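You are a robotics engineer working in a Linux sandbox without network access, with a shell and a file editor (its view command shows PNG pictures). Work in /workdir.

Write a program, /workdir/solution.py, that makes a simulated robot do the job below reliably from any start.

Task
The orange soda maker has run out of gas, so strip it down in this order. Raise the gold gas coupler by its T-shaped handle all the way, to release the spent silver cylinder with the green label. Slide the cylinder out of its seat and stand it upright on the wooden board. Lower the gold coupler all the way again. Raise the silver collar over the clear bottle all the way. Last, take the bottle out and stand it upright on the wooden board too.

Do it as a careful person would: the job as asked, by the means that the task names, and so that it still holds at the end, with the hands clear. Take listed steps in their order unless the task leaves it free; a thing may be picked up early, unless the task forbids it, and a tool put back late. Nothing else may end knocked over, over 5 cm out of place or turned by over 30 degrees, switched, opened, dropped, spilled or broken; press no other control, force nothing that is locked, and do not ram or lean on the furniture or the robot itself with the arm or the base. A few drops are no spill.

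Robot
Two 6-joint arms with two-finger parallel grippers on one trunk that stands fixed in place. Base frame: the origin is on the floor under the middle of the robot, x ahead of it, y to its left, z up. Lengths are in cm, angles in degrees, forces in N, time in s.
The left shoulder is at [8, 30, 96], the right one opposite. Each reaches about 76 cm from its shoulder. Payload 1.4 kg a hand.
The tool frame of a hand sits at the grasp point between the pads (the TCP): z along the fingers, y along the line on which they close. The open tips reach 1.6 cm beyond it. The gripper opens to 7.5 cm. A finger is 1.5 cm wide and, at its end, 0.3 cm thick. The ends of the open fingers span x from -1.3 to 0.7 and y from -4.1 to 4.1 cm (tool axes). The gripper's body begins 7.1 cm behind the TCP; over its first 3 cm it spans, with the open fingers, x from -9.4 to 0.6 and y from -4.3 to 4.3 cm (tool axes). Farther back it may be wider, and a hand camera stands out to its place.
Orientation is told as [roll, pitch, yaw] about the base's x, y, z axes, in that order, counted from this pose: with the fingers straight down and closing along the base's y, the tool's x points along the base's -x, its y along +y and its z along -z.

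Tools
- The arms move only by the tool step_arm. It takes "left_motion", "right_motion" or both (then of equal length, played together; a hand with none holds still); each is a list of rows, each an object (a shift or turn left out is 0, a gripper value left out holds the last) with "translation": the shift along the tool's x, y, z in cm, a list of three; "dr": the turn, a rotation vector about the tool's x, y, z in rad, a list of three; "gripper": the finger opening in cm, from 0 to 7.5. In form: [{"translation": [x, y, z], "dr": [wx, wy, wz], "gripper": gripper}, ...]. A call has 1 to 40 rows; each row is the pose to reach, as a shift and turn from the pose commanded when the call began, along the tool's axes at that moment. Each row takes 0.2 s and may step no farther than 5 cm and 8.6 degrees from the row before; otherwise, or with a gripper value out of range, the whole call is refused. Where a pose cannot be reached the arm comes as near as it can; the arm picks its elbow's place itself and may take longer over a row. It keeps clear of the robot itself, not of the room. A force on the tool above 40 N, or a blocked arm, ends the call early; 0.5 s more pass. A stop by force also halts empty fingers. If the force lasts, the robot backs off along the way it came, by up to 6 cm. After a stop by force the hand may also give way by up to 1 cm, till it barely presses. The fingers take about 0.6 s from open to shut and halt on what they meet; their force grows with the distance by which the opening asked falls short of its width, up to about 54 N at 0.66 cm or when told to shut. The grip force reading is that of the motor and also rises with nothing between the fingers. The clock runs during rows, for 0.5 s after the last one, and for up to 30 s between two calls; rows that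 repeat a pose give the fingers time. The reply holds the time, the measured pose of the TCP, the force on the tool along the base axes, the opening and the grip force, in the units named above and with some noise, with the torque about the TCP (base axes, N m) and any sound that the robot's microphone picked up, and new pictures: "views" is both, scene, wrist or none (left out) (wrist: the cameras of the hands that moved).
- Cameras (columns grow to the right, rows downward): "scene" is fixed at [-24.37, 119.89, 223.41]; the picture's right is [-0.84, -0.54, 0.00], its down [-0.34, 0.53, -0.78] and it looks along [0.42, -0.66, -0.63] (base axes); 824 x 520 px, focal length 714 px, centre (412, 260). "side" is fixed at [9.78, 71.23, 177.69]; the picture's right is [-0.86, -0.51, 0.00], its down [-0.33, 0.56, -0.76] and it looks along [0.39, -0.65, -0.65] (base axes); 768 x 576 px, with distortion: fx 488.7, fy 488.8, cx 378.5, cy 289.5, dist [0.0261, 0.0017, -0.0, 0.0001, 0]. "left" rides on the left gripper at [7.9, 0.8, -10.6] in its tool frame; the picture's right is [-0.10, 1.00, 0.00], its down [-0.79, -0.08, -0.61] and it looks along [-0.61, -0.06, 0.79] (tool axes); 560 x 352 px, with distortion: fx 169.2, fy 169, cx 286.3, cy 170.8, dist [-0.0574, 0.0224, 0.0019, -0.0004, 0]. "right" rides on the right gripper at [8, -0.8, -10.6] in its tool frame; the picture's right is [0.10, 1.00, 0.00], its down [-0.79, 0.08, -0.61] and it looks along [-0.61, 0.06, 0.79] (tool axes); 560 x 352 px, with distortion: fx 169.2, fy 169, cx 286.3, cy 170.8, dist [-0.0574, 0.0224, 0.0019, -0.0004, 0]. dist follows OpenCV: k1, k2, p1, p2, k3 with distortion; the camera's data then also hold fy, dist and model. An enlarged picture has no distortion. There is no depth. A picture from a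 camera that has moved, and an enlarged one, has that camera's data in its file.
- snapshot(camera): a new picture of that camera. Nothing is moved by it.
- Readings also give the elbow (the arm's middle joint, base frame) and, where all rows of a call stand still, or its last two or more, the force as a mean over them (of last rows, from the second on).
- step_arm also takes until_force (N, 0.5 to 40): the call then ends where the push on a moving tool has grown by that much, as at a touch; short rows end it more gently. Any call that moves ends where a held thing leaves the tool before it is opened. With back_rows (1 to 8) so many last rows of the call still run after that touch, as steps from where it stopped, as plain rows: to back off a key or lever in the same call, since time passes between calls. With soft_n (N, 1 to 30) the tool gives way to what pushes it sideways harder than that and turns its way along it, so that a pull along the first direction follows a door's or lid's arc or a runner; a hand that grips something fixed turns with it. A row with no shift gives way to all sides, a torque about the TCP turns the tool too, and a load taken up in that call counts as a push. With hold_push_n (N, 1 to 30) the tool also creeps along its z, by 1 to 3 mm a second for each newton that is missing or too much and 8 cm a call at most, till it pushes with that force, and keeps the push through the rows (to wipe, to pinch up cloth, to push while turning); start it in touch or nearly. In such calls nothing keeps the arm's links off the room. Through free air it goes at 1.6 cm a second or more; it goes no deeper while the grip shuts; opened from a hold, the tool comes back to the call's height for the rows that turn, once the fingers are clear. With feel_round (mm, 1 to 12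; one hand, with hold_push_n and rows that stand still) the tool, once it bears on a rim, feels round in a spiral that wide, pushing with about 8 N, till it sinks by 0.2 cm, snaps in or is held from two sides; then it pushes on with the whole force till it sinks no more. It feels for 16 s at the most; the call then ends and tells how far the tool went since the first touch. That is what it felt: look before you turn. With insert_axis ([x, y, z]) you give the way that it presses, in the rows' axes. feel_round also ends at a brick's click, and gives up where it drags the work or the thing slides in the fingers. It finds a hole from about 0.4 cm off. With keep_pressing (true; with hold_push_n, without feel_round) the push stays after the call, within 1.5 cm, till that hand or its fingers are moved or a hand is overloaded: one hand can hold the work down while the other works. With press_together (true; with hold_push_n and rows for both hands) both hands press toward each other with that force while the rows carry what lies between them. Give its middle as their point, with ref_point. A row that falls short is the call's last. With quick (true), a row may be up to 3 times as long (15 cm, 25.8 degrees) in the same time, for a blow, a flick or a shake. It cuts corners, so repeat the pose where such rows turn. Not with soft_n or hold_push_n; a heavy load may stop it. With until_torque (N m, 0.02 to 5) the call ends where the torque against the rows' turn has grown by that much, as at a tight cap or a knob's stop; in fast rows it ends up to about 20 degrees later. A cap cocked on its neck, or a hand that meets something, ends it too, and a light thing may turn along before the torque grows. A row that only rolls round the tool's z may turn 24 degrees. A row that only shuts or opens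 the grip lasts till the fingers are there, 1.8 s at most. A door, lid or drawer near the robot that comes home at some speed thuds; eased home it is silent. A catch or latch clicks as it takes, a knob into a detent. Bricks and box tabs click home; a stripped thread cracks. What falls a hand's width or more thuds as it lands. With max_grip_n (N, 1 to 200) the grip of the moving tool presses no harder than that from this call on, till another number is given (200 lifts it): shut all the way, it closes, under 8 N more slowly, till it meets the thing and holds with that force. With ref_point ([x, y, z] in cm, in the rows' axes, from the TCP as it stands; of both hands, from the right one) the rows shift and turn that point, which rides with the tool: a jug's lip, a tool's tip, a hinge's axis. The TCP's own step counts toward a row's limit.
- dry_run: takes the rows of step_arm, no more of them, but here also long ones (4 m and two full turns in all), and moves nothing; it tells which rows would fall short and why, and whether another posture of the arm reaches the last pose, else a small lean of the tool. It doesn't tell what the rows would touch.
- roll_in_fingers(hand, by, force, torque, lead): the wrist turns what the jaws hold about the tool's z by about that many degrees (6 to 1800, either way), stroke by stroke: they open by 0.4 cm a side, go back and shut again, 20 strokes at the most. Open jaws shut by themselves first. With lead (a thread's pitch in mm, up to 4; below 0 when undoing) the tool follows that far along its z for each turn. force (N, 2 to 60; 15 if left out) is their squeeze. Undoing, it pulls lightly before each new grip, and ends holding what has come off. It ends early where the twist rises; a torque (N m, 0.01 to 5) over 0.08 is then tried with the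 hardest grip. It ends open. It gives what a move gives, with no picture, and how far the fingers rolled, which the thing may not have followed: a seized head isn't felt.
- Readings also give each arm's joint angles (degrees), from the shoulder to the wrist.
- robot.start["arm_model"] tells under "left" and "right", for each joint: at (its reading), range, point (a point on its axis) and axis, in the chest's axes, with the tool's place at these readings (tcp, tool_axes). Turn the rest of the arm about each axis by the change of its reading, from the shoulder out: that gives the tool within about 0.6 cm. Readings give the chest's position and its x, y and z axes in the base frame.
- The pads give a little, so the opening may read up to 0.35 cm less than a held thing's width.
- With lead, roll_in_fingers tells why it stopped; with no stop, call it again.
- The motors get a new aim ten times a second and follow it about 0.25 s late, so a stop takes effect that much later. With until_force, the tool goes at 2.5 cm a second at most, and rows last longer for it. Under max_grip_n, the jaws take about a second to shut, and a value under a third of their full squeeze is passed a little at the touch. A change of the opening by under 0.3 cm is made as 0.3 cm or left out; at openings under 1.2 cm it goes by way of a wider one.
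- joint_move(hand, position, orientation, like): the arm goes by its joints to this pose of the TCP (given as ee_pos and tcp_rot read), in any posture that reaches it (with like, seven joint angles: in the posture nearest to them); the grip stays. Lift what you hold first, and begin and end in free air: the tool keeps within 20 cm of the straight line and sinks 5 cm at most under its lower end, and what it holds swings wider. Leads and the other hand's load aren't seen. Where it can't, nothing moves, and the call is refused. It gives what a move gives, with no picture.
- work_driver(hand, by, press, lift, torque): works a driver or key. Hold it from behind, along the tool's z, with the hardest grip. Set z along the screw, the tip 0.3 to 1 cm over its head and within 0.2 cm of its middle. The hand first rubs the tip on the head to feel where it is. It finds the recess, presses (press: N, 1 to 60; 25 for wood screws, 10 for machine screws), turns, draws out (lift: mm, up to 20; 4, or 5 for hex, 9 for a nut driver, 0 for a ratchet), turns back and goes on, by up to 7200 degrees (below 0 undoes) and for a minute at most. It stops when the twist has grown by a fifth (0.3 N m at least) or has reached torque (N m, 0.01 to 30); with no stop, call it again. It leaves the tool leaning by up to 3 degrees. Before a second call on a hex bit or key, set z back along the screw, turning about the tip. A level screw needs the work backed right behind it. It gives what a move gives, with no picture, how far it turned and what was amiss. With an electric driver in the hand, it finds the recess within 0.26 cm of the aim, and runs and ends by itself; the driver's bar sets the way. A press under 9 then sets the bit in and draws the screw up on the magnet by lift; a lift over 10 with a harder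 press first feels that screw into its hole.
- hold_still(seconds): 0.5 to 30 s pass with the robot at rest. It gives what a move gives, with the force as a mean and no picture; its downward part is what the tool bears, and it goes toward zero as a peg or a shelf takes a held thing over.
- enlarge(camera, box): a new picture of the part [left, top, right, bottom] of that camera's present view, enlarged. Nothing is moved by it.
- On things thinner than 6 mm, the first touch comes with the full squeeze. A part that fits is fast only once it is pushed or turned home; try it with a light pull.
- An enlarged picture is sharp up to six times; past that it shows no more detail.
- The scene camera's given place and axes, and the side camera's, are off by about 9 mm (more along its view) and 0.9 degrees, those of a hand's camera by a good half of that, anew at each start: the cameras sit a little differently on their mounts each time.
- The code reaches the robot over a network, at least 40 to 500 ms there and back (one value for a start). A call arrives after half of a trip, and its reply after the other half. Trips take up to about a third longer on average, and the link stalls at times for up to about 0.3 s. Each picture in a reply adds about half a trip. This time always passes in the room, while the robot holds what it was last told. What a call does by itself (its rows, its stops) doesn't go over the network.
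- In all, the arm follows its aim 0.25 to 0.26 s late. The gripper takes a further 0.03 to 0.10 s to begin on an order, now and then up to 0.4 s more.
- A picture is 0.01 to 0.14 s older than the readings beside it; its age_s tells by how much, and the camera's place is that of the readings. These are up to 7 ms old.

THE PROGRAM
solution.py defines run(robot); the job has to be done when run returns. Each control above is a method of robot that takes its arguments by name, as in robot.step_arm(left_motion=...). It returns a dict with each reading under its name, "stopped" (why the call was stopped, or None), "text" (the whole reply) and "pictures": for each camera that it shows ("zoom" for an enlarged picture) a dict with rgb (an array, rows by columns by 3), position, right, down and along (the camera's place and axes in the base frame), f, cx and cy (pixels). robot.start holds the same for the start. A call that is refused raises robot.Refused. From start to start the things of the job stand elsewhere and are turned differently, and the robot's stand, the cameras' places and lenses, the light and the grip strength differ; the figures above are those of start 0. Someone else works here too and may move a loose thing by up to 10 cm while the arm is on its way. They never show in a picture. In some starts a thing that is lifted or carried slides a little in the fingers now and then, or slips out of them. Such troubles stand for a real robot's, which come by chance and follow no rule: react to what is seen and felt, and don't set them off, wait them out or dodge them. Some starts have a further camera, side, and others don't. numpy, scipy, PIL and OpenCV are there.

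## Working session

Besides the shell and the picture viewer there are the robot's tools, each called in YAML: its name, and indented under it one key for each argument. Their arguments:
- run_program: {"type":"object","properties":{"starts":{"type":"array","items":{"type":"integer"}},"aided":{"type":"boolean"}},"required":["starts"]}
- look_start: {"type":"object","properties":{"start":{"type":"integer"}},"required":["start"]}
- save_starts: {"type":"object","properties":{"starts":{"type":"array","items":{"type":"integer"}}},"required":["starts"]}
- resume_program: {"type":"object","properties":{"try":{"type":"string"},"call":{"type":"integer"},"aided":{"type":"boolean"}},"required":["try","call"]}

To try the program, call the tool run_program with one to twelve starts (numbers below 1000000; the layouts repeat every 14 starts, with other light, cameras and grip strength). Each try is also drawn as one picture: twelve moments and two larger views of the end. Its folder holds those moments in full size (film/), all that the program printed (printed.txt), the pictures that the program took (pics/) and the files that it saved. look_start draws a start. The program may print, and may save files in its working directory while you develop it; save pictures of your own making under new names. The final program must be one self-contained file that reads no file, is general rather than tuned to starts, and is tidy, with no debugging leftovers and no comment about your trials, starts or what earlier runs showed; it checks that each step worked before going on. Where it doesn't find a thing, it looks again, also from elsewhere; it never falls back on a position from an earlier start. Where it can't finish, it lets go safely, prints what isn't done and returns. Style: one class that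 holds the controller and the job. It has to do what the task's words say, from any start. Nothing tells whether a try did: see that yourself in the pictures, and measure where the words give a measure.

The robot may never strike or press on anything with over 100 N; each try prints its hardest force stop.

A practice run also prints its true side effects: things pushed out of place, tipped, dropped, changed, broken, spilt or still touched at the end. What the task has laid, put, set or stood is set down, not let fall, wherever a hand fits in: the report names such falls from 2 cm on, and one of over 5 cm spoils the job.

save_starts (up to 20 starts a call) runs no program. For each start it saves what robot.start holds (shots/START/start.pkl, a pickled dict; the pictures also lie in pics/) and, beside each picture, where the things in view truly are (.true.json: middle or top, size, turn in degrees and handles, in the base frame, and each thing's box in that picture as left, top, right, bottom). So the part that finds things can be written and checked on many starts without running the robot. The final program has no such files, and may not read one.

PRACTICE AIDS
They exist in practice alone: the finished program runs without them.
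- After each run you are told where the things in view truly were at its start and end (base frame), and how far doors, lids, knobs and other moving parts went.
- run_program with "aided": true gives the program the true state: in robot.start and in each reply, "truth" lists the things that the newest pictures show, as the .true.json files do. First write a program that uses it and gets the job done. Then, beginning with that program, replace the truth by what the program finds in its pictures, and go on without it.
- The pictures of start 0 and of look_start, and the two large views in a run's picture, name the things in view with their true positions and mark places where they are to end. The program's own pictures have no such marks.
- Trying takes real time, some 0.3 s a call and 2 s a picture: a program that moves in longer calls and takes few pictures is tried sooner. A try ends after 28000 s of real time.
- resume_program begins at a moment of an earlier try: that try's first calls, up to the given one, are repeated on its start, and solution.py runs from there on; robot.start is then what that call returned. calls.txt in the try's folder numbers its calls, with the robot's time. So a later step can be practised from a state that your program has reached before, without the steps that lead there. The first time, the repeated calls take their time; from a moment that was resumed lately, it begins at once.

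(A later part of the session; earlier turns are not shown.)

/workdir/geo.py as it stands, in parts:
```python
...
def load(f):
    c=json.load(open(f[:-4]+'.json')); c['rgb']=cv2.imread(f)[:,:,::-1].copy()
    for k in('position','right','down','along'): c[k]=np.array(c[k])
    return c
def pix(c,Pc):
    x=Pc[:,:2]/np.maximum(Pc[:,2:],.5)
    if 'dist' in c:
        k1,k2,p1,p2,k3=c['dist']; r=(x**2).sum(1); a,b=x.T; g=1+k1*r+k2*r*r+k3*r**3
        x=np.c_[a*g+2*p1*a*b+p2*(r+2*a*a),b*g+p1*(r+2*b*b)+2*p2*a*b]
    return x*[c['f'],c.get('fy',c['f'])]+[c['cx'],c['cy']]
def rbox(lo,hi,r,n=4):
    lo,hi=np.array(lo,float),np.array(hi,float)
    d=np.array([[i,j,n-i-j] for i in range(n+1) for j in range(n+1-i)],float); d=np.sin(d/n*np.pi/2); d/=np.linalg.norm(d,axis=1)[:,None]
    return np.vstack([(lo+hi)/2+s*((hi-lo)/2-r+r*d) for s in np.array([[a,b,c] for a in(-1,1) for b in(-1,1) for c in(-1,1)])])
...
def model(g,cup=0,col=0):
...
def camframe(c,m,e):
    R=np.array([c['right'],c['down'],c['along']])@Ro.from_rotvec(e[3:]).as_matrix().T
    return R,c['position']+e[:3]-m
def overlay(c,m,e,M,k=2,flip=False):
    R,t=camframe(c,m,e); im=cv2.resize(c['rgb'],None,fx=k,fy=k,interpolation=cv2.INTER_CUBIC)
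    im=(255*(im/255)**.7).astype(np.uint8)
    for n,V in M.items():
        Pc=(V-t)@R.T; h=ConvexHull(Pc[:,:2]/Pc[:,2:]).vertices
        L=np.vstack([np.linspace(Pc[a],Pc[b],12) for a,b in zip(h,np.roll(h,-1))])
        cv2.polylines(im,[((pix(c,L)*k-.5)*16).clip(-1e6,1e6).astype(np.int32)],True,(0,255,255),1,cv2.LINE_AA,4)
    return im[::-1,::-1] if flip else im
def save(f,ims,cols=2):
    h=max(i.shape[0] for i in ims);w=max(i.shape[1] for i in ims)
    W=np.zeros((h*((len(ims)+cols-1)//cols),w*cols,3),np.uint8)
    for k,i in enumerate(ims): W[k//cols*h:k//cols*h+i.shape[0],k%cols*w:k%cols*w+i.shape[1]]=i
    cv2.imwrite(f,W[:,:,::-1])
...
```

```bash
cd /workdir; cat > fitgeo.py <<'E'
from geo import *
import pickle
TR={'002_start1':[58,-9,91],'003_start2':[63,-9,91],'004_start1':[58,-9,91],'004_start5':[63,-4,91],'004_start8':[63,-14,91]}
groups=[]
for run,m in TR.items():
    gs={}
    for f in sorted(glob.glob(f'runs/{run}/pics/*.png')):
        if '/000_' in f: continue
        c=load(f); key=tuple((c['position']/.3).round()) 
        if run.startswith('003') and c['position'][2]>150: continue
        for k in gs:
            if np.abs(np.array(k)-key).max()<=1: key=k
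        gs.setdefault(key,[]).append(c); c['file']=f
    for k,v in gs.items(): groups.append(dict(m=np.array(m,float),pics=v,e=np.zeros(6),fixed=v[0]['position'][2]>150))
fing=[np.array([[x,s*y,z] for x,y,z in[(-1.5,3.5,1.9),(.9,3.5,1.9),(-1.5,4.4,1.9),(.9,4.4,1.9),(1,3.3,-6),(1,7,-6),(-9,3.3,-6),(-9,6.5,-6)]]) for s in(1,-1)]+[rbox([-10,-6,-12],[1,6,-6],.1)]
def planes(V):
    E=ConvexHull(V).equations; return np.unique(E.round(4),axis=0)
def hidden(P,t,E,grow=0.):
    d=P-t; a=d@E[:,:3].T; b=-(t@E[:,:3].T+E[:,3]-grow)
    with np.errstate(all='ignore'): s=b/a
    lo=np.where(a<0,s,-np.inf).max(1); hi=np.where(a>0,s,np.inf).min(1)
    return (lo<hi)&(lo<1)&(hi>0)
def toolhulls(c):
    # camera-frame hulls of the gripper
    out=[]
    left=c['side']=='left'
    s=1 if left else -1
    Rm=np.array([[-.1*s,1,0],[-.79,-.08*s,-.61],[-.61,-.06*s,.79]]); tm=np.array([8,.8*s,-10.6])
    return [planes((V-tm)@Rm.T) for V in fing]
for g in groups:
    for c in g['pics']:
        c['F']=cv2.GaussianBlur(c['rgb'].astype(np.float32),(0,0),.8)
        if not g['fixed']:
            c['side']='left' if any('left' in p['file'] for p in g['pics']) else 'right'; c['tool']=toolhulls(c)
def sample(c,R,t,M,PL,names,gap):
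    out=[]
    for n in names:
        V=M[n]; Pc=(V-t)@R.T; x=Pc[:,:2]/Pc[:,2:]; h=ConvexHull(x).vertices; h2=np.roll(h,-1)
        L=np.linalg.norm(V[h]-V[h2],axis=1); cs=np.r_[0,np.cumsum(L)]; u=np.arange(gap/2,cs[-1],gap); k=np.searchsorted(cs,u)-1; w=(u-cs[k])/L[k]
        a,b=h[k],h2[k]; P=V[a]*(1-w[:,None])+V[b]*w[:,None]; Q=(P-t)@R.T
        uv=pix(c,Q); tg=pix(c,Q+.01*(Pc[b]-Pc[a])/L[k][:,None])-uv; tg/=np.linalg.norm(tg,axis=1)[:,None]; nr=np.c_[tg[:,1],-tg[:,0]]
        H,W=c['rgb'].shape[:2]; ok=(uv>4).all(1)&(uv<[W-4,H-4]).all(1)&(np.abs(Q[:,0]/Q[:,2])<2)&(np.abs(Q[:,1]/Q[:,2])<1.3)
        for o,E in PL.items():
            if o!=n and not(n=='label' and o=='cyl'): ok&=~hidden(P,t,E,.15)
        for E in c.get('tool',[]): ok&=~hidden(Q,np.zeros(3),E)
        if n=='cyl': ok&=P[:,2]>G['l1']+.3
        if n=='bottle': ok&=P[:,2]>2
        out.append((n,a[ok],b[ok],w[ok],uv[ok],nr[ok],Q[ok,2]))
    return out
def search(c,n,uv,nr,win,colour):
    s=np.linspace(-1,1,41)[None]*win[:,None]; X=uv[:,None]+s[...,None]*nr[:,None]
    def at(X): return cv2.remap(c['F'],(X[...,0]-.5).astype(np.float32),(X[...,1]-.5).astype(np.float32),cv2.INTER_LINEAR,borderMode=cv2.BORDER_REPLICATE)
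    h=np.maximum(1,win/20)[:,None,None]
    A,B=at(X-nr[:,None]*h),at(X+nr[:,None]*h)
    if colour:
        def f(I):
            r,g,b=np.moveaxis(I,-1,0)
            return np.clip(((r-g)/(r+10)-.33)/.2,0,1) if n!='label' else np.clip(((g-r)/(g+10)-.1)/.25,0,1)
        sc=f(A)-f(B); thr=.25
    else:
        sc=np.linalg.norm(np.log(A+15)-np.log(B+15),axis=2); thr=.12
    k=(sc*(1-.3*np.linspace(-1,1,41)**2)).argmax(1); i=np.arange(len(k)); ok=(sc[i,k]>thr)&(k>0)&(k<40); k=k.clip(1,39)
    y0,y1,y2=sc[i,k-1],sc[i,k],sc[i,k+1]; dk=np.clip(.5*(y0-y2)/np.minimum(y0-2*y1+y2,-1e-6),-.5,.5)
    return s[i,k]+dk*win/20,ok
def rnd(win,colour,keys,names):
    global G
    M=model(G); PL={n:planes(V) for n,V in M.items()}
    dM={k:{n:(V-M[n])/.01 for n,V in model({**G,k:G[k]+.01}).items()} for k in keys}
    nk=len(keys); N=nk+6*len(groups); Hs=np.zeros((N,N)); bs=np.zeros(N); allr=[]
    for gi,g in enumerate(groups):
        for c in g['pics']:
            R,t=camframe(c,g['m'],g['e'])
            for n,a,b,w,uv,nr,z in sample(c,R,t,M,PL,names,.4):
                if len(a)==0: continue
                sc=c['f']/z; d,ok=search(c,n,uv,nr,np.maximum(win*sc,2),colour)
                P=M[n][a]*(1-w[:,None])+M[n][b]*w[:,None]; J=np.zeros((len(a),nk+6))
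                for j,k in enumerate(keys):
                    D=dM[k][n]; D=D[a]*(1-w[:,None])+D[b]*w[:,None]
                    if np.abs(D).max()>0: J[:,j]=((pix(c,(P+.01*D-t)@R.T)-uv)*nr).sum(1)/.01
                for j in range(6):
                    e=g['e'].copy(); e[j]+=1e-4; R2,t2=camframe(c,g['m'],e); J[:,nk+j]=((pix(c,(P-t2)@R2.T)-uv)*nr).sum(1)/1e-4
                r=d/sc; J/=sc[:,None]; W=ok/(1+(r/(win*.25))**2)**2/(.1**2+(.6/sc)**2)
                ix=np.r_[np.arange(nk),nk+6*gi+np.arange(6)]
                Hs[np.ix_(ix,ix)]+=J.T@(J*W[:,None]); bs[ix]+=J.T@(W*r); allr+=list(r[ok])
        pr=1/np.array([.3]*3+([.005]*3 if g['fixed'] else[.03]*3))**2; ix=nk+6*gi+np.arange(6); Hs[ix,ix]+=pr; bs[ix]-=pr*g['e']
    Hs[np.arange(nk),np.arange(nk)]+=10
    x=np.linalg.solve(Hs,bs)
    G={**G,**{k:G[k]+x[j] for j,k in enumerate(keys)}}
    for gi,g in enumerate(groups): g['e']+=x[nk+6*gi:nk+6*gi+6]
    print(win,len(allr),np.median(np.abs(allr)).round(3),flush=True)
O=['column','head','label']
for w in(4,4,3,3,2,2): rnd(w,True,[],O)
K=['cx','cy0','cy1','hx','hy0','hy1','hz0','l0','l1','cr','hr']
for w in(1.5,1.5,1,1,1,.7): rnd(w,True,K,O)
for w in(.8,.8,.8,.6,.6,.6,.5,.5,.4,.4,.4,.3,.3,.3,.3): rnd(w,False,[k for k in G if k not in('cz1','tx1','uy0','s1')],list(model(G)))
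print({k:round(float(v),2) for k,v in G.items()})
for g in groups:
    c=g['pics'][0]; print(c['file'],g['e'][:3],np.degrees(g['e'][3:]))
pickle.dump((G,[(g['m'],g['e'],[c['file'] for c in g['pics']]) for g in groups]),open('geo.pkl','wb'))
E
time python3 fitgeo.py | tail -36
```

```text
0.3 31742 0.061
0.3 31789 0.06
0.3 31780 0.059
0.3 31811 0.059
{'cx': 4.12, 'cy0': -3.9, 'cy1': 0.18, 'cr': -0.17, 'cz1': 31.5, 'hx': 5.27, 'hy0': -4.54, 'hy1': 11.25, 'hz0': 31.47, 'hr': 1.94, 'cupr': 3.38, 'cuph': 5.59, 'l0': 9.64, 'l1': 17.06, 'sh': 23.63, 'nz': 26.65, 'nr': 1.22, 'vr': 0.85, 'sr': 1.39, 's0': 27.86, 's1': 29.0, 'tx0': -7.9, 'tx1': -1.4, 'tw': 1.01, 'tz0': 29.29, 'tz1': 30.3, 'tr': 0.23, 'kr': 2.7, 'k0': 24.3, 'k1': 26.65, 'ux': 1.75, 'uy0': 8.8, 'uy1': 13.41, 'uz0': 24.82, 'uz1': 25.82, 'br': 3.88, 'bs': 15.69, 'bn': 22.13, 'bnr': 2.04, 'px': 1.54, 'py0': -10.1, 'py1': -4.58, 'pz0': 36.1, 'pz1': 36.98}
runs/002_start1/pics/001_zoom.png [-0.23  0.63  0.24] [-0.19  0.26 -0.8 ]
runs/002_start1/pics/005_zoom.png [-0.24  0.51  0.18] [ 0.19 -0.5   0.36]
runs/003_start2/pics/005_right.png [-0.15  0.44 -0.71] [-0.36  2.29  0.02]
runs/003_start2/pics/011_right.png [-0.09 -0.23 -0.5 ] [-3.38  3.45  0.16]
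runs/003_start2/pics/016_right.png [-1.04  1.85  0.34] [-2.22  1.61 -4.05]
runs/003_start2/pics/021_right.png [-0.08  0.24 -0.87] [-0.35  1.62  0.31]
runs/003_start2/pics/027_left.png [-0.88  0.84 -0.25] [ 1.16 -0.03 -0.89]
runs/004_start1/pics/001_zoom.png [-0.11  0.29  0.16] [-0.12  0.21 -0.57]
runs/004_start1/pics/002_zoom.png [-0.05  0.26  0.14] [ 0.2  -0.41  0.36]
runs/004_start1/pics/010_right.png [0.34 0.47 0.34] [-2.62 -2.49  0.76]
runs/004_start1/pics/014_right.png [ 0.35 -0.02  0.28] [-2.21 -1.52  1.29]
runs/004_start1/pics/020_right.png [0.38 0.44 0.62] [-2.24 -2.32  0.44]
runs/004_start1/pics/024_right.png [0.21 0.67 0.53] [-2.4  -2.99  0.34]
runs/004_start1/pics/029_left.png [ 0.2  -0.08 -0.31] [ 1.59 -0.6  -0.06]
runs/004_start1/pics/033_left.png [-0.02 -0.41 -0.09] [ 1.14 -0.2   0.48]
runs/004_start5/pics/001_zoom.png [-0.19  0.18 -0.77] [0.16 0.62 0.61]
runs/004_start5/pics/002_zoom.png [-0.08 -0.19 -0.49] [ 0.5  -0.44  0.35]
runs/004_start5/pics/009_right.png [-0.51 -0.7   0.24] [-2.82 -4.93  2.09]
runs/004_start5/pics/014_right.png [-0.9   0.69  0.01] [-1.71 -2.84  0.49]
runs/004_start5/pics/019_right.png [-0.63 -0.76  0.29] [-2.79 -4.92  1.51]
runs/004_start5/pics/022_right.png [-0.08 -0.39 -0.  ] [ 0.11 -0.66  0.13]
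runs/004_start5/pics/028_left.png [ 0.99  0.27 -0.62] [ 0.6   4.42 -1.27]
runs/004_start5/pics/032_left.png [-0.14 -0.13 -0.83] [-1.49  5.17 -0.89]
runs/004_start8/pics/001_zoom.png [-0.14  0.02  0.61] [-0.17  0.44  0.59]
runs/004_start8/pics/002_zoom.png [ 0.06 -0.23 -0.4 ] [0.08 0.02 0.26]
runs/004_start8/pics/010_right.png [-1.22 -0.57  0.22] [-2.61 -1.87 -0.15]
runs/004_start8/pics/014_right.png [-1.37 -0.23  0.14] [-2.51 -1.43  0.25]
runs/004_start8/pics/020_right.png [-1.12 -0.4   0.11] [-2.14 -1.62 -0.43]
runs/004_start8/pics/023_right.png [-0.63 -0.73 -0.01] [-2.12 -2.13 -0.33]
runs/004_start8/pics/028_left.png [-0.44 -0.48  0.04] [-3.16 -1.22  1.99]
runs/004_start8/pics/033_left.png [-0.81 -0.76  0.16] [-1.61  0.21  2.71]
real	0m33.434s
user	0m33.250s
sys	0m0.316s
```

```bash
cd /workdir; cat > ov.py <<'E'
from geo import *
import pickle,sys
G,gs=pickle.load(open('geo.pkl','rb')); M=model(G); ims=[]
for w in sys.argv[1:]:
    for m,e,fs in gs:
        for f in fs:
            if w in f: c=load(f); ims.append(overlay(c,m,e,M,800/c['rgb'].shape[1],c['position'][2]<150)[:510])
save('a.png',ims)
E
ls runs/004_start1/pics/*.png | xargs -n1 basename | tr '\n' ' '; python3 ov.py 4_start1/pics/011 4_start1/pics/016 4_start1/pics/017 4_start1/pics/025 4_start1/pics/030  4_start1/pics/021
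```

```text
000_left.png 000_right.png 000_scene.png 000_side.png 001_zoom.png 002_zoom.png 010_right.png 011_zoom.png 012_zoom.png 014_right.png 015_zoom.png 016_zoom.png 018_zoom.png 020_right.png 021_zoom.png 024_right.png 025_zoom.png 029_left.png 030_zoom.png 031_zoom.png 033_left.png 034_zoom.png 035_zoom.png 
```

View /workdir/a.png

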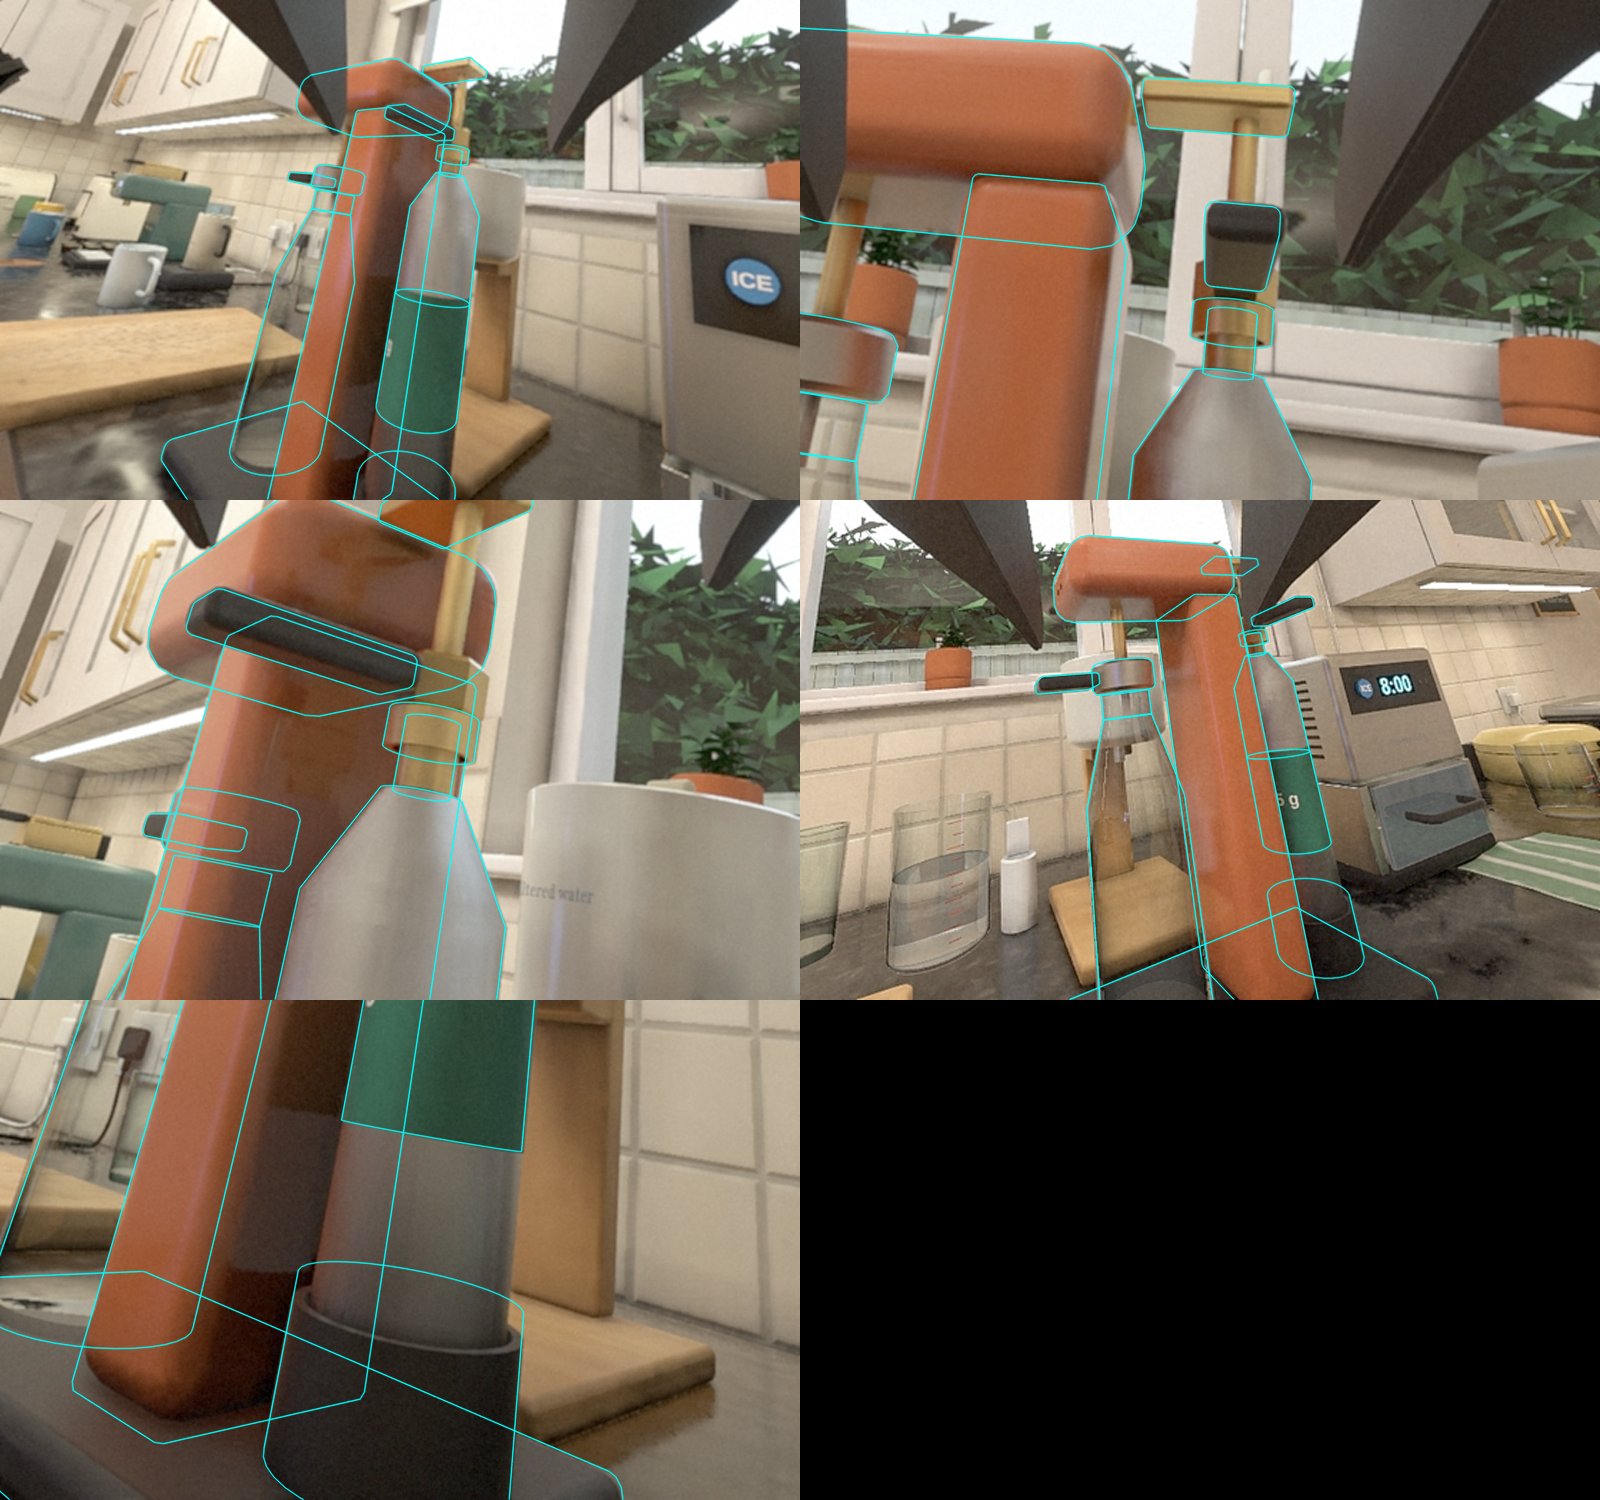

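```bash
cd /workdir; python3 - <<'E'
s=open('fitgeo.py').read()
s=s.replace("O=['column'","G=pickle.load(open('geo.pkl','rb'))[0]; G.update(cr=1.2,cx=4.5,cy0=-4.3,cy1=.6,hr=1.6,hx=5.1,hy0=-4.35,hy1=11.1,hz0=31.5,cz1=31.6,tr=.4,tx0=-8,tw=1.1,tz0=29.2,tz1=30.4)\nO=['column'")
s=s.replace("for w in(4,4,3,3,2,2)","for w in(5,5,5,4,4,3,3,2,2,1.5,1.5,1,1)").replace("for w in(1.5,1.5,1,1,1,.7): rnd(w,True,K,O)","for w in(.8,.6,.5): rnd(w,False,[],list(model(G)))").replace("(.8,.8,.8,.6,.6,.6,.5,.5,.4,.4,.4,.3,.3,.3,.3)","(.5,.5,.4,.4,.4,.3,.3,.3,.3,.25,.25,.25,.25)")
s=s.replace("def rbox","def rbox_")
open('fitgeo.py','w').write(s)
s=open('geo.py').read().replace("r,n=4)","r,n=6)"); open('geo.py','w').write(s)
E
python3 fitgeo.py | tail -33 | grep -v zoom;  python3 ov.py 4_start1/pics/016 4_start1/pics/021 4_start5/pics/001 4_start8/pics/031 4_start8/pics/029 4_start8/pics/036 4_start8/pics/035 2_start1/pics/007
```

```text
0.25 31026 0.062
{'cx': 4.24, 'cy0': -3.94, 'cy1': 0.18, 'cr': -0.11, 'cz1': 31.6, 'hx': 5.26, 'hy0': -4.47, 'hy1': 11.22, 'hz0': 31.47, 'hr': 1.94, 'cupr': 3.38, 'cuph': 5.63, 'l0': 9.64, 'l1': 17.06, 'sh': 23.63, 'nz': 26.66, 'nr': 1.23, 'vr': 0.86, 'sr': 1.4, 's0': 27.85, 's1': 29.0, 'tx0': -7.88, 'tx1': -1.4, 'tw': 1.01, 'tz0': 29.29, 'tz1': 30.32, 'tr': 0.24, 'kr': 2.71, 'k0': 24.32, 'k1': 26.62, 'ux': 1.75, 'uy0': 8.8, 'uy1': 13.44, 'uz0': 24.82, 'uz1': 25.84, 'br': 3.89, 'bs': 15.77, 'bn': 22.03, 'bnr': 2.07, 'px': 1.55, 'py0': -10.07, 'py1': -4.59, 'pz0': 36.09, 'pz1': 36.98}
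runs/003_start2/pics/005_right.png [-0.03  0.29 -0.58] [-0.5   2.41  0.3 ]
runs/003_start2/pics/011_right.png [ 0.83  0.25 -0.29] [-1.97  3.91 -1.18]
runs/003_start2/pics/016_right.png [ 0.04  0.95 -0.11] [-3.43  2.86 -2.18]
runs/003_start2/pics/021_right.png [-0.08  0.24 -0.81] [-0.32  1.75  0.27]
runs/003_start2/pics/027_left.png [-0.89  0.82 -0.22] [ 1.23 -0.03 -0.89]
runs/004_start1/pics/010_right.png [0.35 0.46 0.35] [-2.64 -2.5   0.79]
runs/004_start1/pics/014_right.png [0.25 1.32 0.06] [-1.85 -1.92 -1.58]
runs/004_start1/pics/020_right.png [0.35 0.39 0.56] [-2.19 -2.46  0.46]
runs/004_start1/pics/024_right.png [0.25 0.69 0.51] [-2.33 -3.05  0.4 ]
runs/004_start1/pics/029_left.png [ 0.27 -0.03 -0.21] [ 1.69 -0.51 -0.22]
runs/004_start1/pics/033_left.png [-0.08 -0.37  0.03] [ 1.4  -0.08  0.51]
runs/004_start5/pics/009_right.png [-0.45 -0.75  0.21] [-2.81 -4.99  2.2 ]
runs/004_start5/pics/014_right.png [-0.9   1.09 -0.06] [-1.8  -2.99 -0.43]
runs/004_start5/pics/019_right.png [-0.62 -0.78  0.28] [-2.79 -4.97  1.54]
runs/004_start5/pics/022_right.png [-0.06 -0.71  0.33] [-2.35 -6.02  1.59]
runs/004_start5/pics/028_left.png [ 1.    0.27 -0.98] [ 0.3   4.03 -1.32]
runs/004_start5/pics/032_left.png [-0.11 -0.15 -0.73] [-1.36  5.25 -0.88]
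runs/004_start8/pics/010_right.png [-1.19 -0.58  0.25] [-2.64 -1.84 -0.11]
runs/004_start8/pics/014_right.png [-1.2   1.13 -0.01] [-2.19 -1.72 -2.44]
runs/004_start8/pics/020_right.png [-1.11 -0.44  0.04] [-2.01 -1.68 -0.37]
runs/004_start8/pics/023_right.png [-0.5  -0.64 -0.04] [-2.   -2.2  -0.18]
runs/004_start8/pics/028_left.png [ 0.12 -0.32 -0.65] [-2.27  0.85  1.45]
runs/004_start8/pics/033_left.png [-0.79 -0.78  0.25] [-1.57  0.34  2.69]
```

View /workdir/a.png

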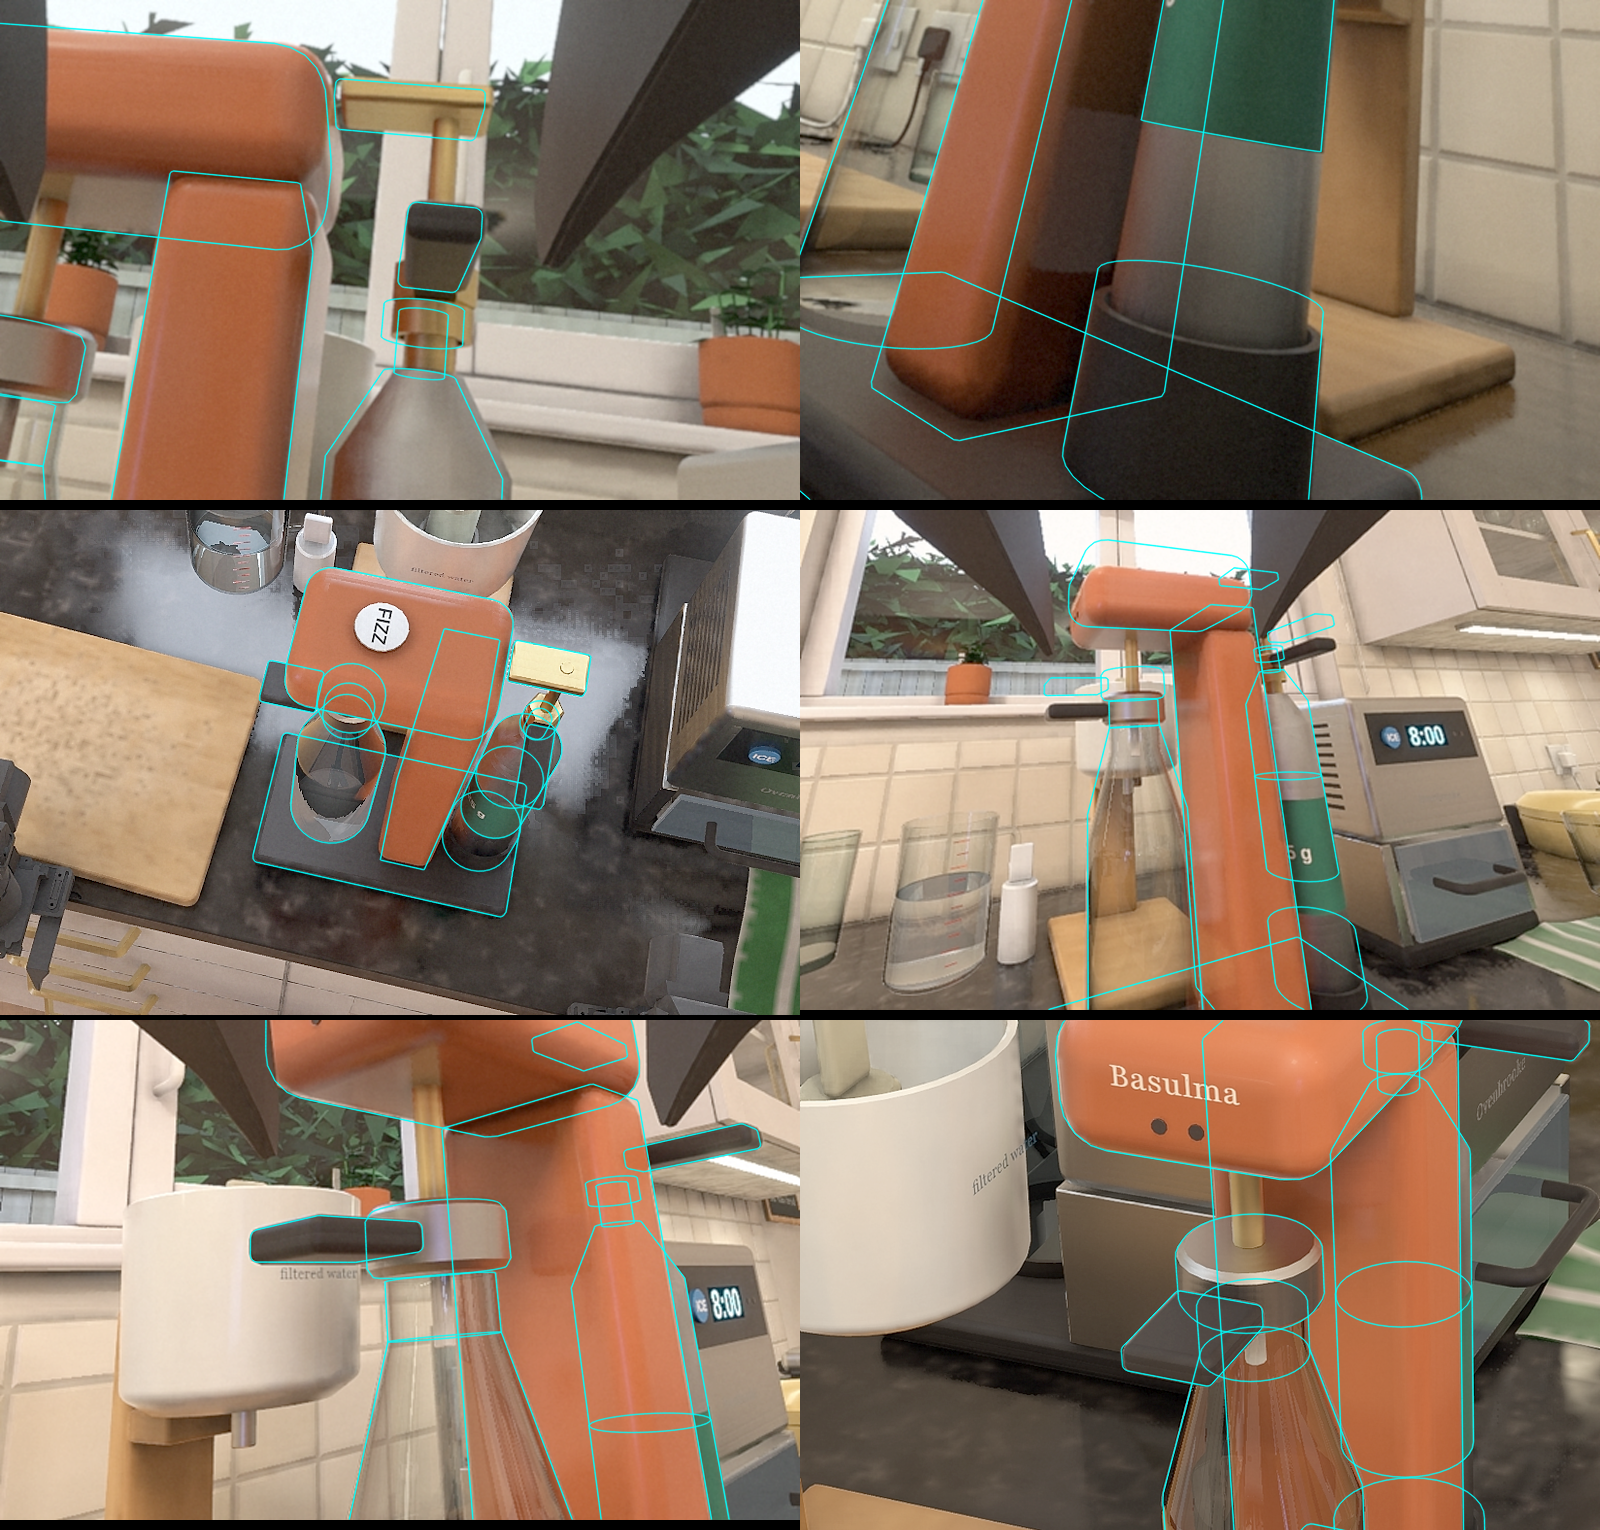

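```bash
cd /workdir; python3 - <<'E'
s=open('fitgeo.py').read()
s=s.replace("('cz1','tx1','uy0','s1')","('cz1','tx1','uy0','s1','cr','hr','tr')").replace("cr=1.2","cr=1.1").replace("hr=1.6","hr=1.7")
s=s.replace("fing=[","groups=[g for g in groups if not any(w in g['pics'][0]['file'] for w in('start8/pics/028','start5/pics/028','/014','/016','2/pics/011'))]\nfing=[")
open('fitgeo.py','w').write(s)
E
python3 fitgeo.py | grep cx
python3 - <<'E'
from geo import *
ims=[]
for s in range(14):
  for h in('left','right'):
    c=load(f'shots/{s}/pics/000_{h}.png'); im=c['rgb'][130:270,140:430].copy(); im=(255*(im/255)**.7).astype(np.uint8)
    for u in(244,333): cv2.line(im,(u-140,0),(u-140,12),(255,0,0))
    cv2.line(im,(130,27),(160,27),(255,0,0)); ims.append(im)
    if s<3: print(s,h,c['f'],c['cx'],c['cy'],c['dist'])
save('a.png',ims,6)
E
```

```text
{'cx': 4.48, 'cy0': -4.51, 'cy1': 0.75, 'cr': 1.1, 'cz1': 31.6, 'hx': 5.17, 'hy0': -4.46, 'hy1': 11.13, 'hz0': 31.55, 'hr': 1.7, 'cupr': 3.38, 'cuph': 5.59, 'l0': 9.62, 'l1': 17.09, 'sh': 23.62, 'nz': 26.64, 'nr': 1.24, 'vr': 0.85, 'sr': 1.38, 's0': 27.84, 's1': 29.0, 'tx0': -7.96, 'tx1': -1.4, 'tw': 1.07, 'tz0': 29.26, 'tz1': 30.35, 'tr': 0.4, 'kr': 2.7, 'k0': 24.29, 'k1': 26.66, 'ux': 1.8, 'uy0': 8.8, 'uy1': 13.5, 'uz0': 24.77, 'uz1': 25.86, 'br': 3.9, 'bs': 15.64, 'bn': 22.1, 'bnr': 2.04, 'px': 1.56, 'py0': -10.09, 'py1': -4.59, 'pz0': 36.09, 'pz1': 36.97}
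0 left 169.2 286.3 170.8 [-0.0574, 0.0224, 0.0019, -0.0004, 0]
0 right 169.2 286.3 170.8 [-0.0574, 0.0224, 0.0019, -0.0004, 0]
1 left 169.2 286.3 170.8 [-0.0574, 0.0224, 0.0019, -0.0004, 0]
1 right 169.2 286.3 170.8 [-0.0574, 0.0224, 0.0019, -0.0004, 0]
2 left 169.2 286.3 170.8 [-0.0574, 0.0224, 0.0019, -0.0004, 0]
2 right 169.2 286.3 170.8 [-0.0574, 0.0224, 0.0019, -0.0004, 0]
```

View /workdir/a.png

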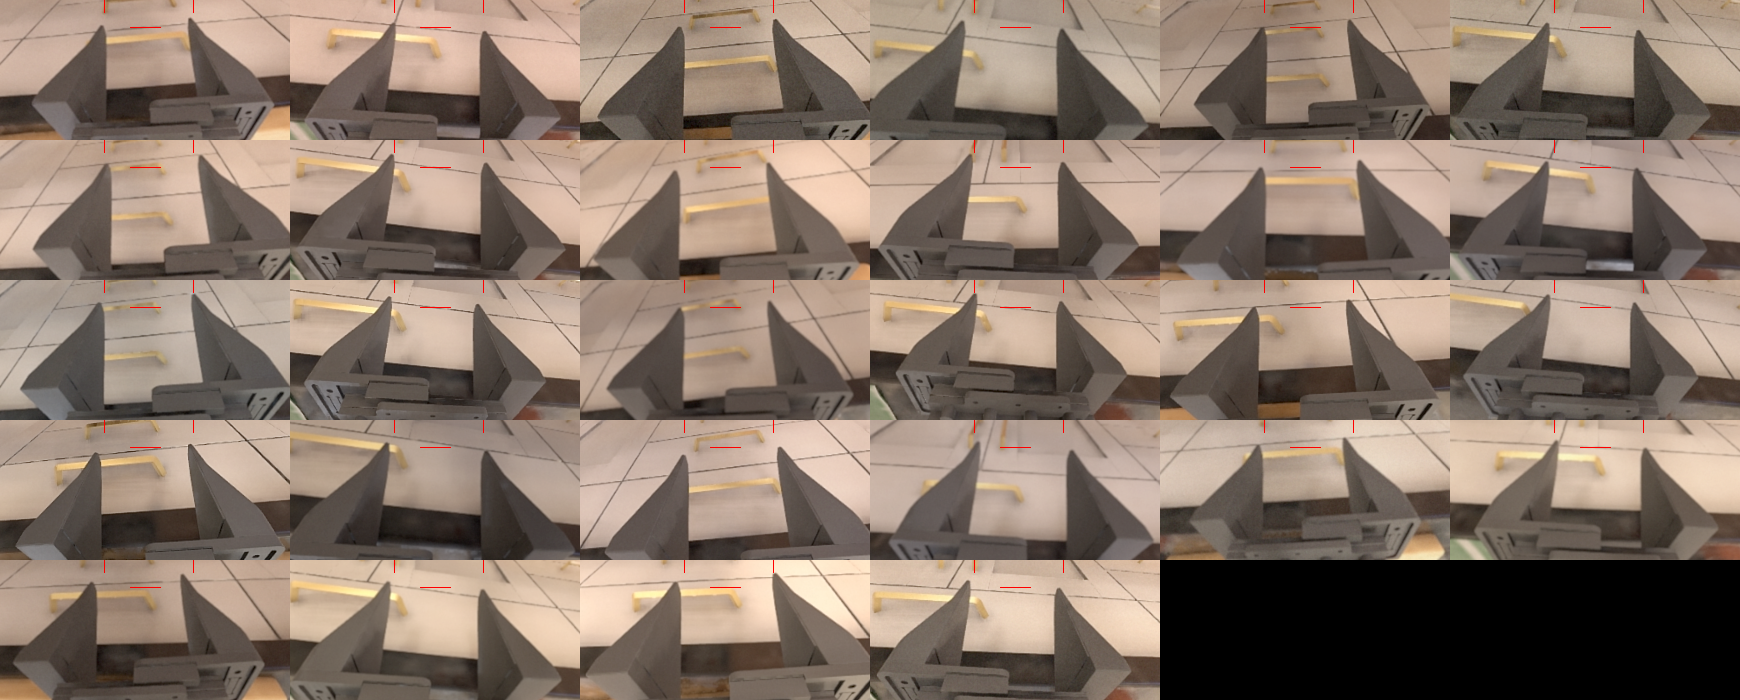

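```bash
cd /workdir; cat > fitfing.py <<'E'
from geo import *
import pickle
def rot_of(rpy): return Ro.from_euler('xyz',rpy,degrees=True).as_matrix()@np.diag([-1.,1,-1])
V=[]
for s in range(14):
    d=pickle.load(open(f'shots/{s}/start.pkl','rb'))
    for h in('left','right'):
        c=d['pictures'][h]; p=np.array(d[h+'_ee_pos']); R=rot_of(d[h+'_tcp_rot'])
        c['Rm']=np.array([c['right'],c['down'],c['along']])@R; c['tm']=R.T@(c['position']-p); c['e']=np.zeros(6)
        c['L']=np.log(cv2.GaussianBlur(c['rgb'].astype(np.float32).mean(2),(0,0),.7)+10); V.append(c)
        if s in(0,5,9,13): print(c['tm'],c['Rm'].ravel(),c['f'])
# inner x at z=-3,-1,.6 ; tip ; outer y
th=np.array([-4.5,-2.8,-1.3,1.3,1.6,4.05,4.3,4.7,5.3])
def line(th):
    return np.array([[th[0],3.75,-3],[th[1],3.75,-1],[th[2],3.75,th[3]],[.5,3.75,th[4]],[.55,th[5],th[4]],[.6,th[6],0],[.6,th[7],-1.5],[.6,th[8],-3]])
def pts(th):
    L=line(th); n=[6,6,5,1,6,6,6]
    P=np.vstack([L[i]+(np.arange(k)[:,None]+.5)/k*(L[i+1]-L[i]) for i,k in enumerate(n)]); T=np.vstack([np.tile(L[i+1]-L[i],(k,1)) for i,k in enumerate(n)])
    return np.vstack([P,P*[1,-1,1]]),np.vstack([T,-T*[1,-1,1]])
def pr(c,P,e): return pix(c,(P-c['tm']-e[:3])@(c['Rm']@Ro.from_rotvec(e[3:]).as_matrix().T).T)
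for it,win in enumerate([14,14,10,8,6,5,4,4,3,3,3,2,2,2,2]):
    N=9+6*len(V); H=np.zeros((N,N)); b=np.zeros(N); P,T=pts(th); rs=[]
    for i,c in enumerate(V):
        uv=pr(c,P,c['e']); tg=pr(c,P+.01*T,c['e'])-uv; tg/=np.linalg.norm(tg,axis=1)[:,None]; nr=np.c_[tg[:,1],-tg[:,0]]
        s=np.linspace(-win,win,81); X=uv[:,None]+s[None,:,None]*nr[:,None]
        at=lambda X:map_coordinates(c['L'],[X[...,1]-.5,X[...,0]-.5],order=1)
        sc=at(X+nr[:,None])-at(X-nr[:,None]); k=sc.argmax(1); r=s[k]; ok=sc.max(1)>.15
        J=np.zeros((len(P),15))
        for j in range(9): J[:,j]=((pr(c,pts(th+.01*np.eye(9)[j])[0],c['e'])-uv)*nr).sum(1)/.01
        for j in range(6): J[:,9+j]=((pr(c,P,c['e']+1e-4*np.eye(6)[j])-uv)*nr).sum(1)/1e-4
        W=ok/(1+(r/(win/2))**2)**2/.5**2; ix=np.r_[np.arange(9),9+6*i+np.arange(6)]
        H[np.ix_(ix,ix)]+=J.T@(J*W[:,None]); b[ix]+=J.T@(W*r); rs+=list(r[ok])
        p=1/np.array([.3]*3+[.005]*3)**2; H[ix[9:],ix[9:]]+=p; b[ix[9:]]-=p*c['e']
    H[np.arange(9),np.arange(9)]+=1 if it>1 else 1e7
    x=np.linalg.solve(H,b); th+=x[:9]
    for i,c in enumerate(V): c['e']+=x[9+6*i:15+6*i]
print(len(rs),np.median(np.abs(rs))); print(line(th))
E=np.array([c['e'] for c in V]); print(E[:,:3].mean(0),E[:,:3].std(0),np.degrees(E[:,3:].std(0))); print(E[:,:3].T)
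ims=[]
for c in V[:6]:
    im=cv2.resize(c['rgb'],None,fx=3,fy=3,interpolation=cv2.INTER_CUBIC)
    for u,v in pr(c,pts(th)[0],c['e'])*3: cv2.circle(im,(int(u),int(v)),1,(0,255,255),-1)
    ims.append(im[420:720,560:1160])
save('a.png',ims,3)
E
python3 fitfing.py
```

```text
[  7.93   0.74 -10.73] [-0.1   1.   -0.   -0.79 -0.08 -0.61 -0.61 -0.06  0.79] 169.2
[  7.84  -0.74 -10.62] [ 0.1   1.   -0.   -0.79  0.07 -0.61 -0.61  0.06  0.79] 169.2
[  7.98   0.81 -10.71] [-0.1   1.    0.   -0.79 -0.08 -0.61 -0.61 -0.06  0.79] 169.2
[  7.93  -0.68 -10.65] [ 0.1   1.    0.   -0.79  0.08 -0.61 -0.61  0.06  0.79] 169.2
[  7.94   0.8  -10.7 ] [-0.1   1.   -0.   -0.79 -0.08 -0.61 -0.61 -0.06  0.79] 169.2
[  8.04  -0.7  -10.61] [ 0.1   1.    0.   -0.79  0.08 -0.61 -0.61  0.06  0.79] 169.2
[  7.93   0.74 -10.74] [-0.1   1.   -0.   -0.79 -0.08 -0.61 -0.61 -0.06  0.79] 169.2
[  7.86  -0.85 -10.62] [ 0.1   1.   -0.   -0.79  0.08 -0.61 -0.61  0.06  0.79] 169.2
1965 0.1499999999999999
[[-3.65  3.75 -3.  ]
 [-2.35  3.75 -1.  ]
 [-0.61  3.75  1.29]
 [ 0.5   3.75  1.23]
 [ 0.55  3.95  1.23]
 [ 0.6   4.13  0.  ]
 [ 0.6   4.41 -1.5 ]
 [ 0.6   5.05 -3.  ]]
[-0.03  0.06 -0.09] [0.34 0.34 0.58] [0.26 0.13 0.16]
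[[ 0.22  0.37 -0.28 -0.38  0.43  0.32 -0.34 -0.52  0.04 -0.36 -0.39  0.35 -0.46  0.22  0.29  0.17 -0.16  0.28  0.16 -0.42  0.16 -0.1   0.29  0.21 -0.24  0.05 -0.91
   0.27]
 [ 0.08 -0.25 -0.06  0.42  0.1   0.31 -0.6  -0.09  0.42  0.08 -0.3   0.2  -0.11  0.14  0.28 -0.01  0.42  0.45  0.23 -0.03 -0.41 -0.66  0.41 -0.49  0.76  0.2   0.
   0.24]
 [-0.64 -0.05  0.34  0.79 -0.75 -0.12 -0.03 -0.17  0.32 -0.29  0.79 -0.32 -0.07 -0.83 -0.3  -1.33  0.2  -1.15  0.42  0.88  0.8   0.23 -0.8  -0.46 -0.47  0.27  0.57
  -0.31]]
```

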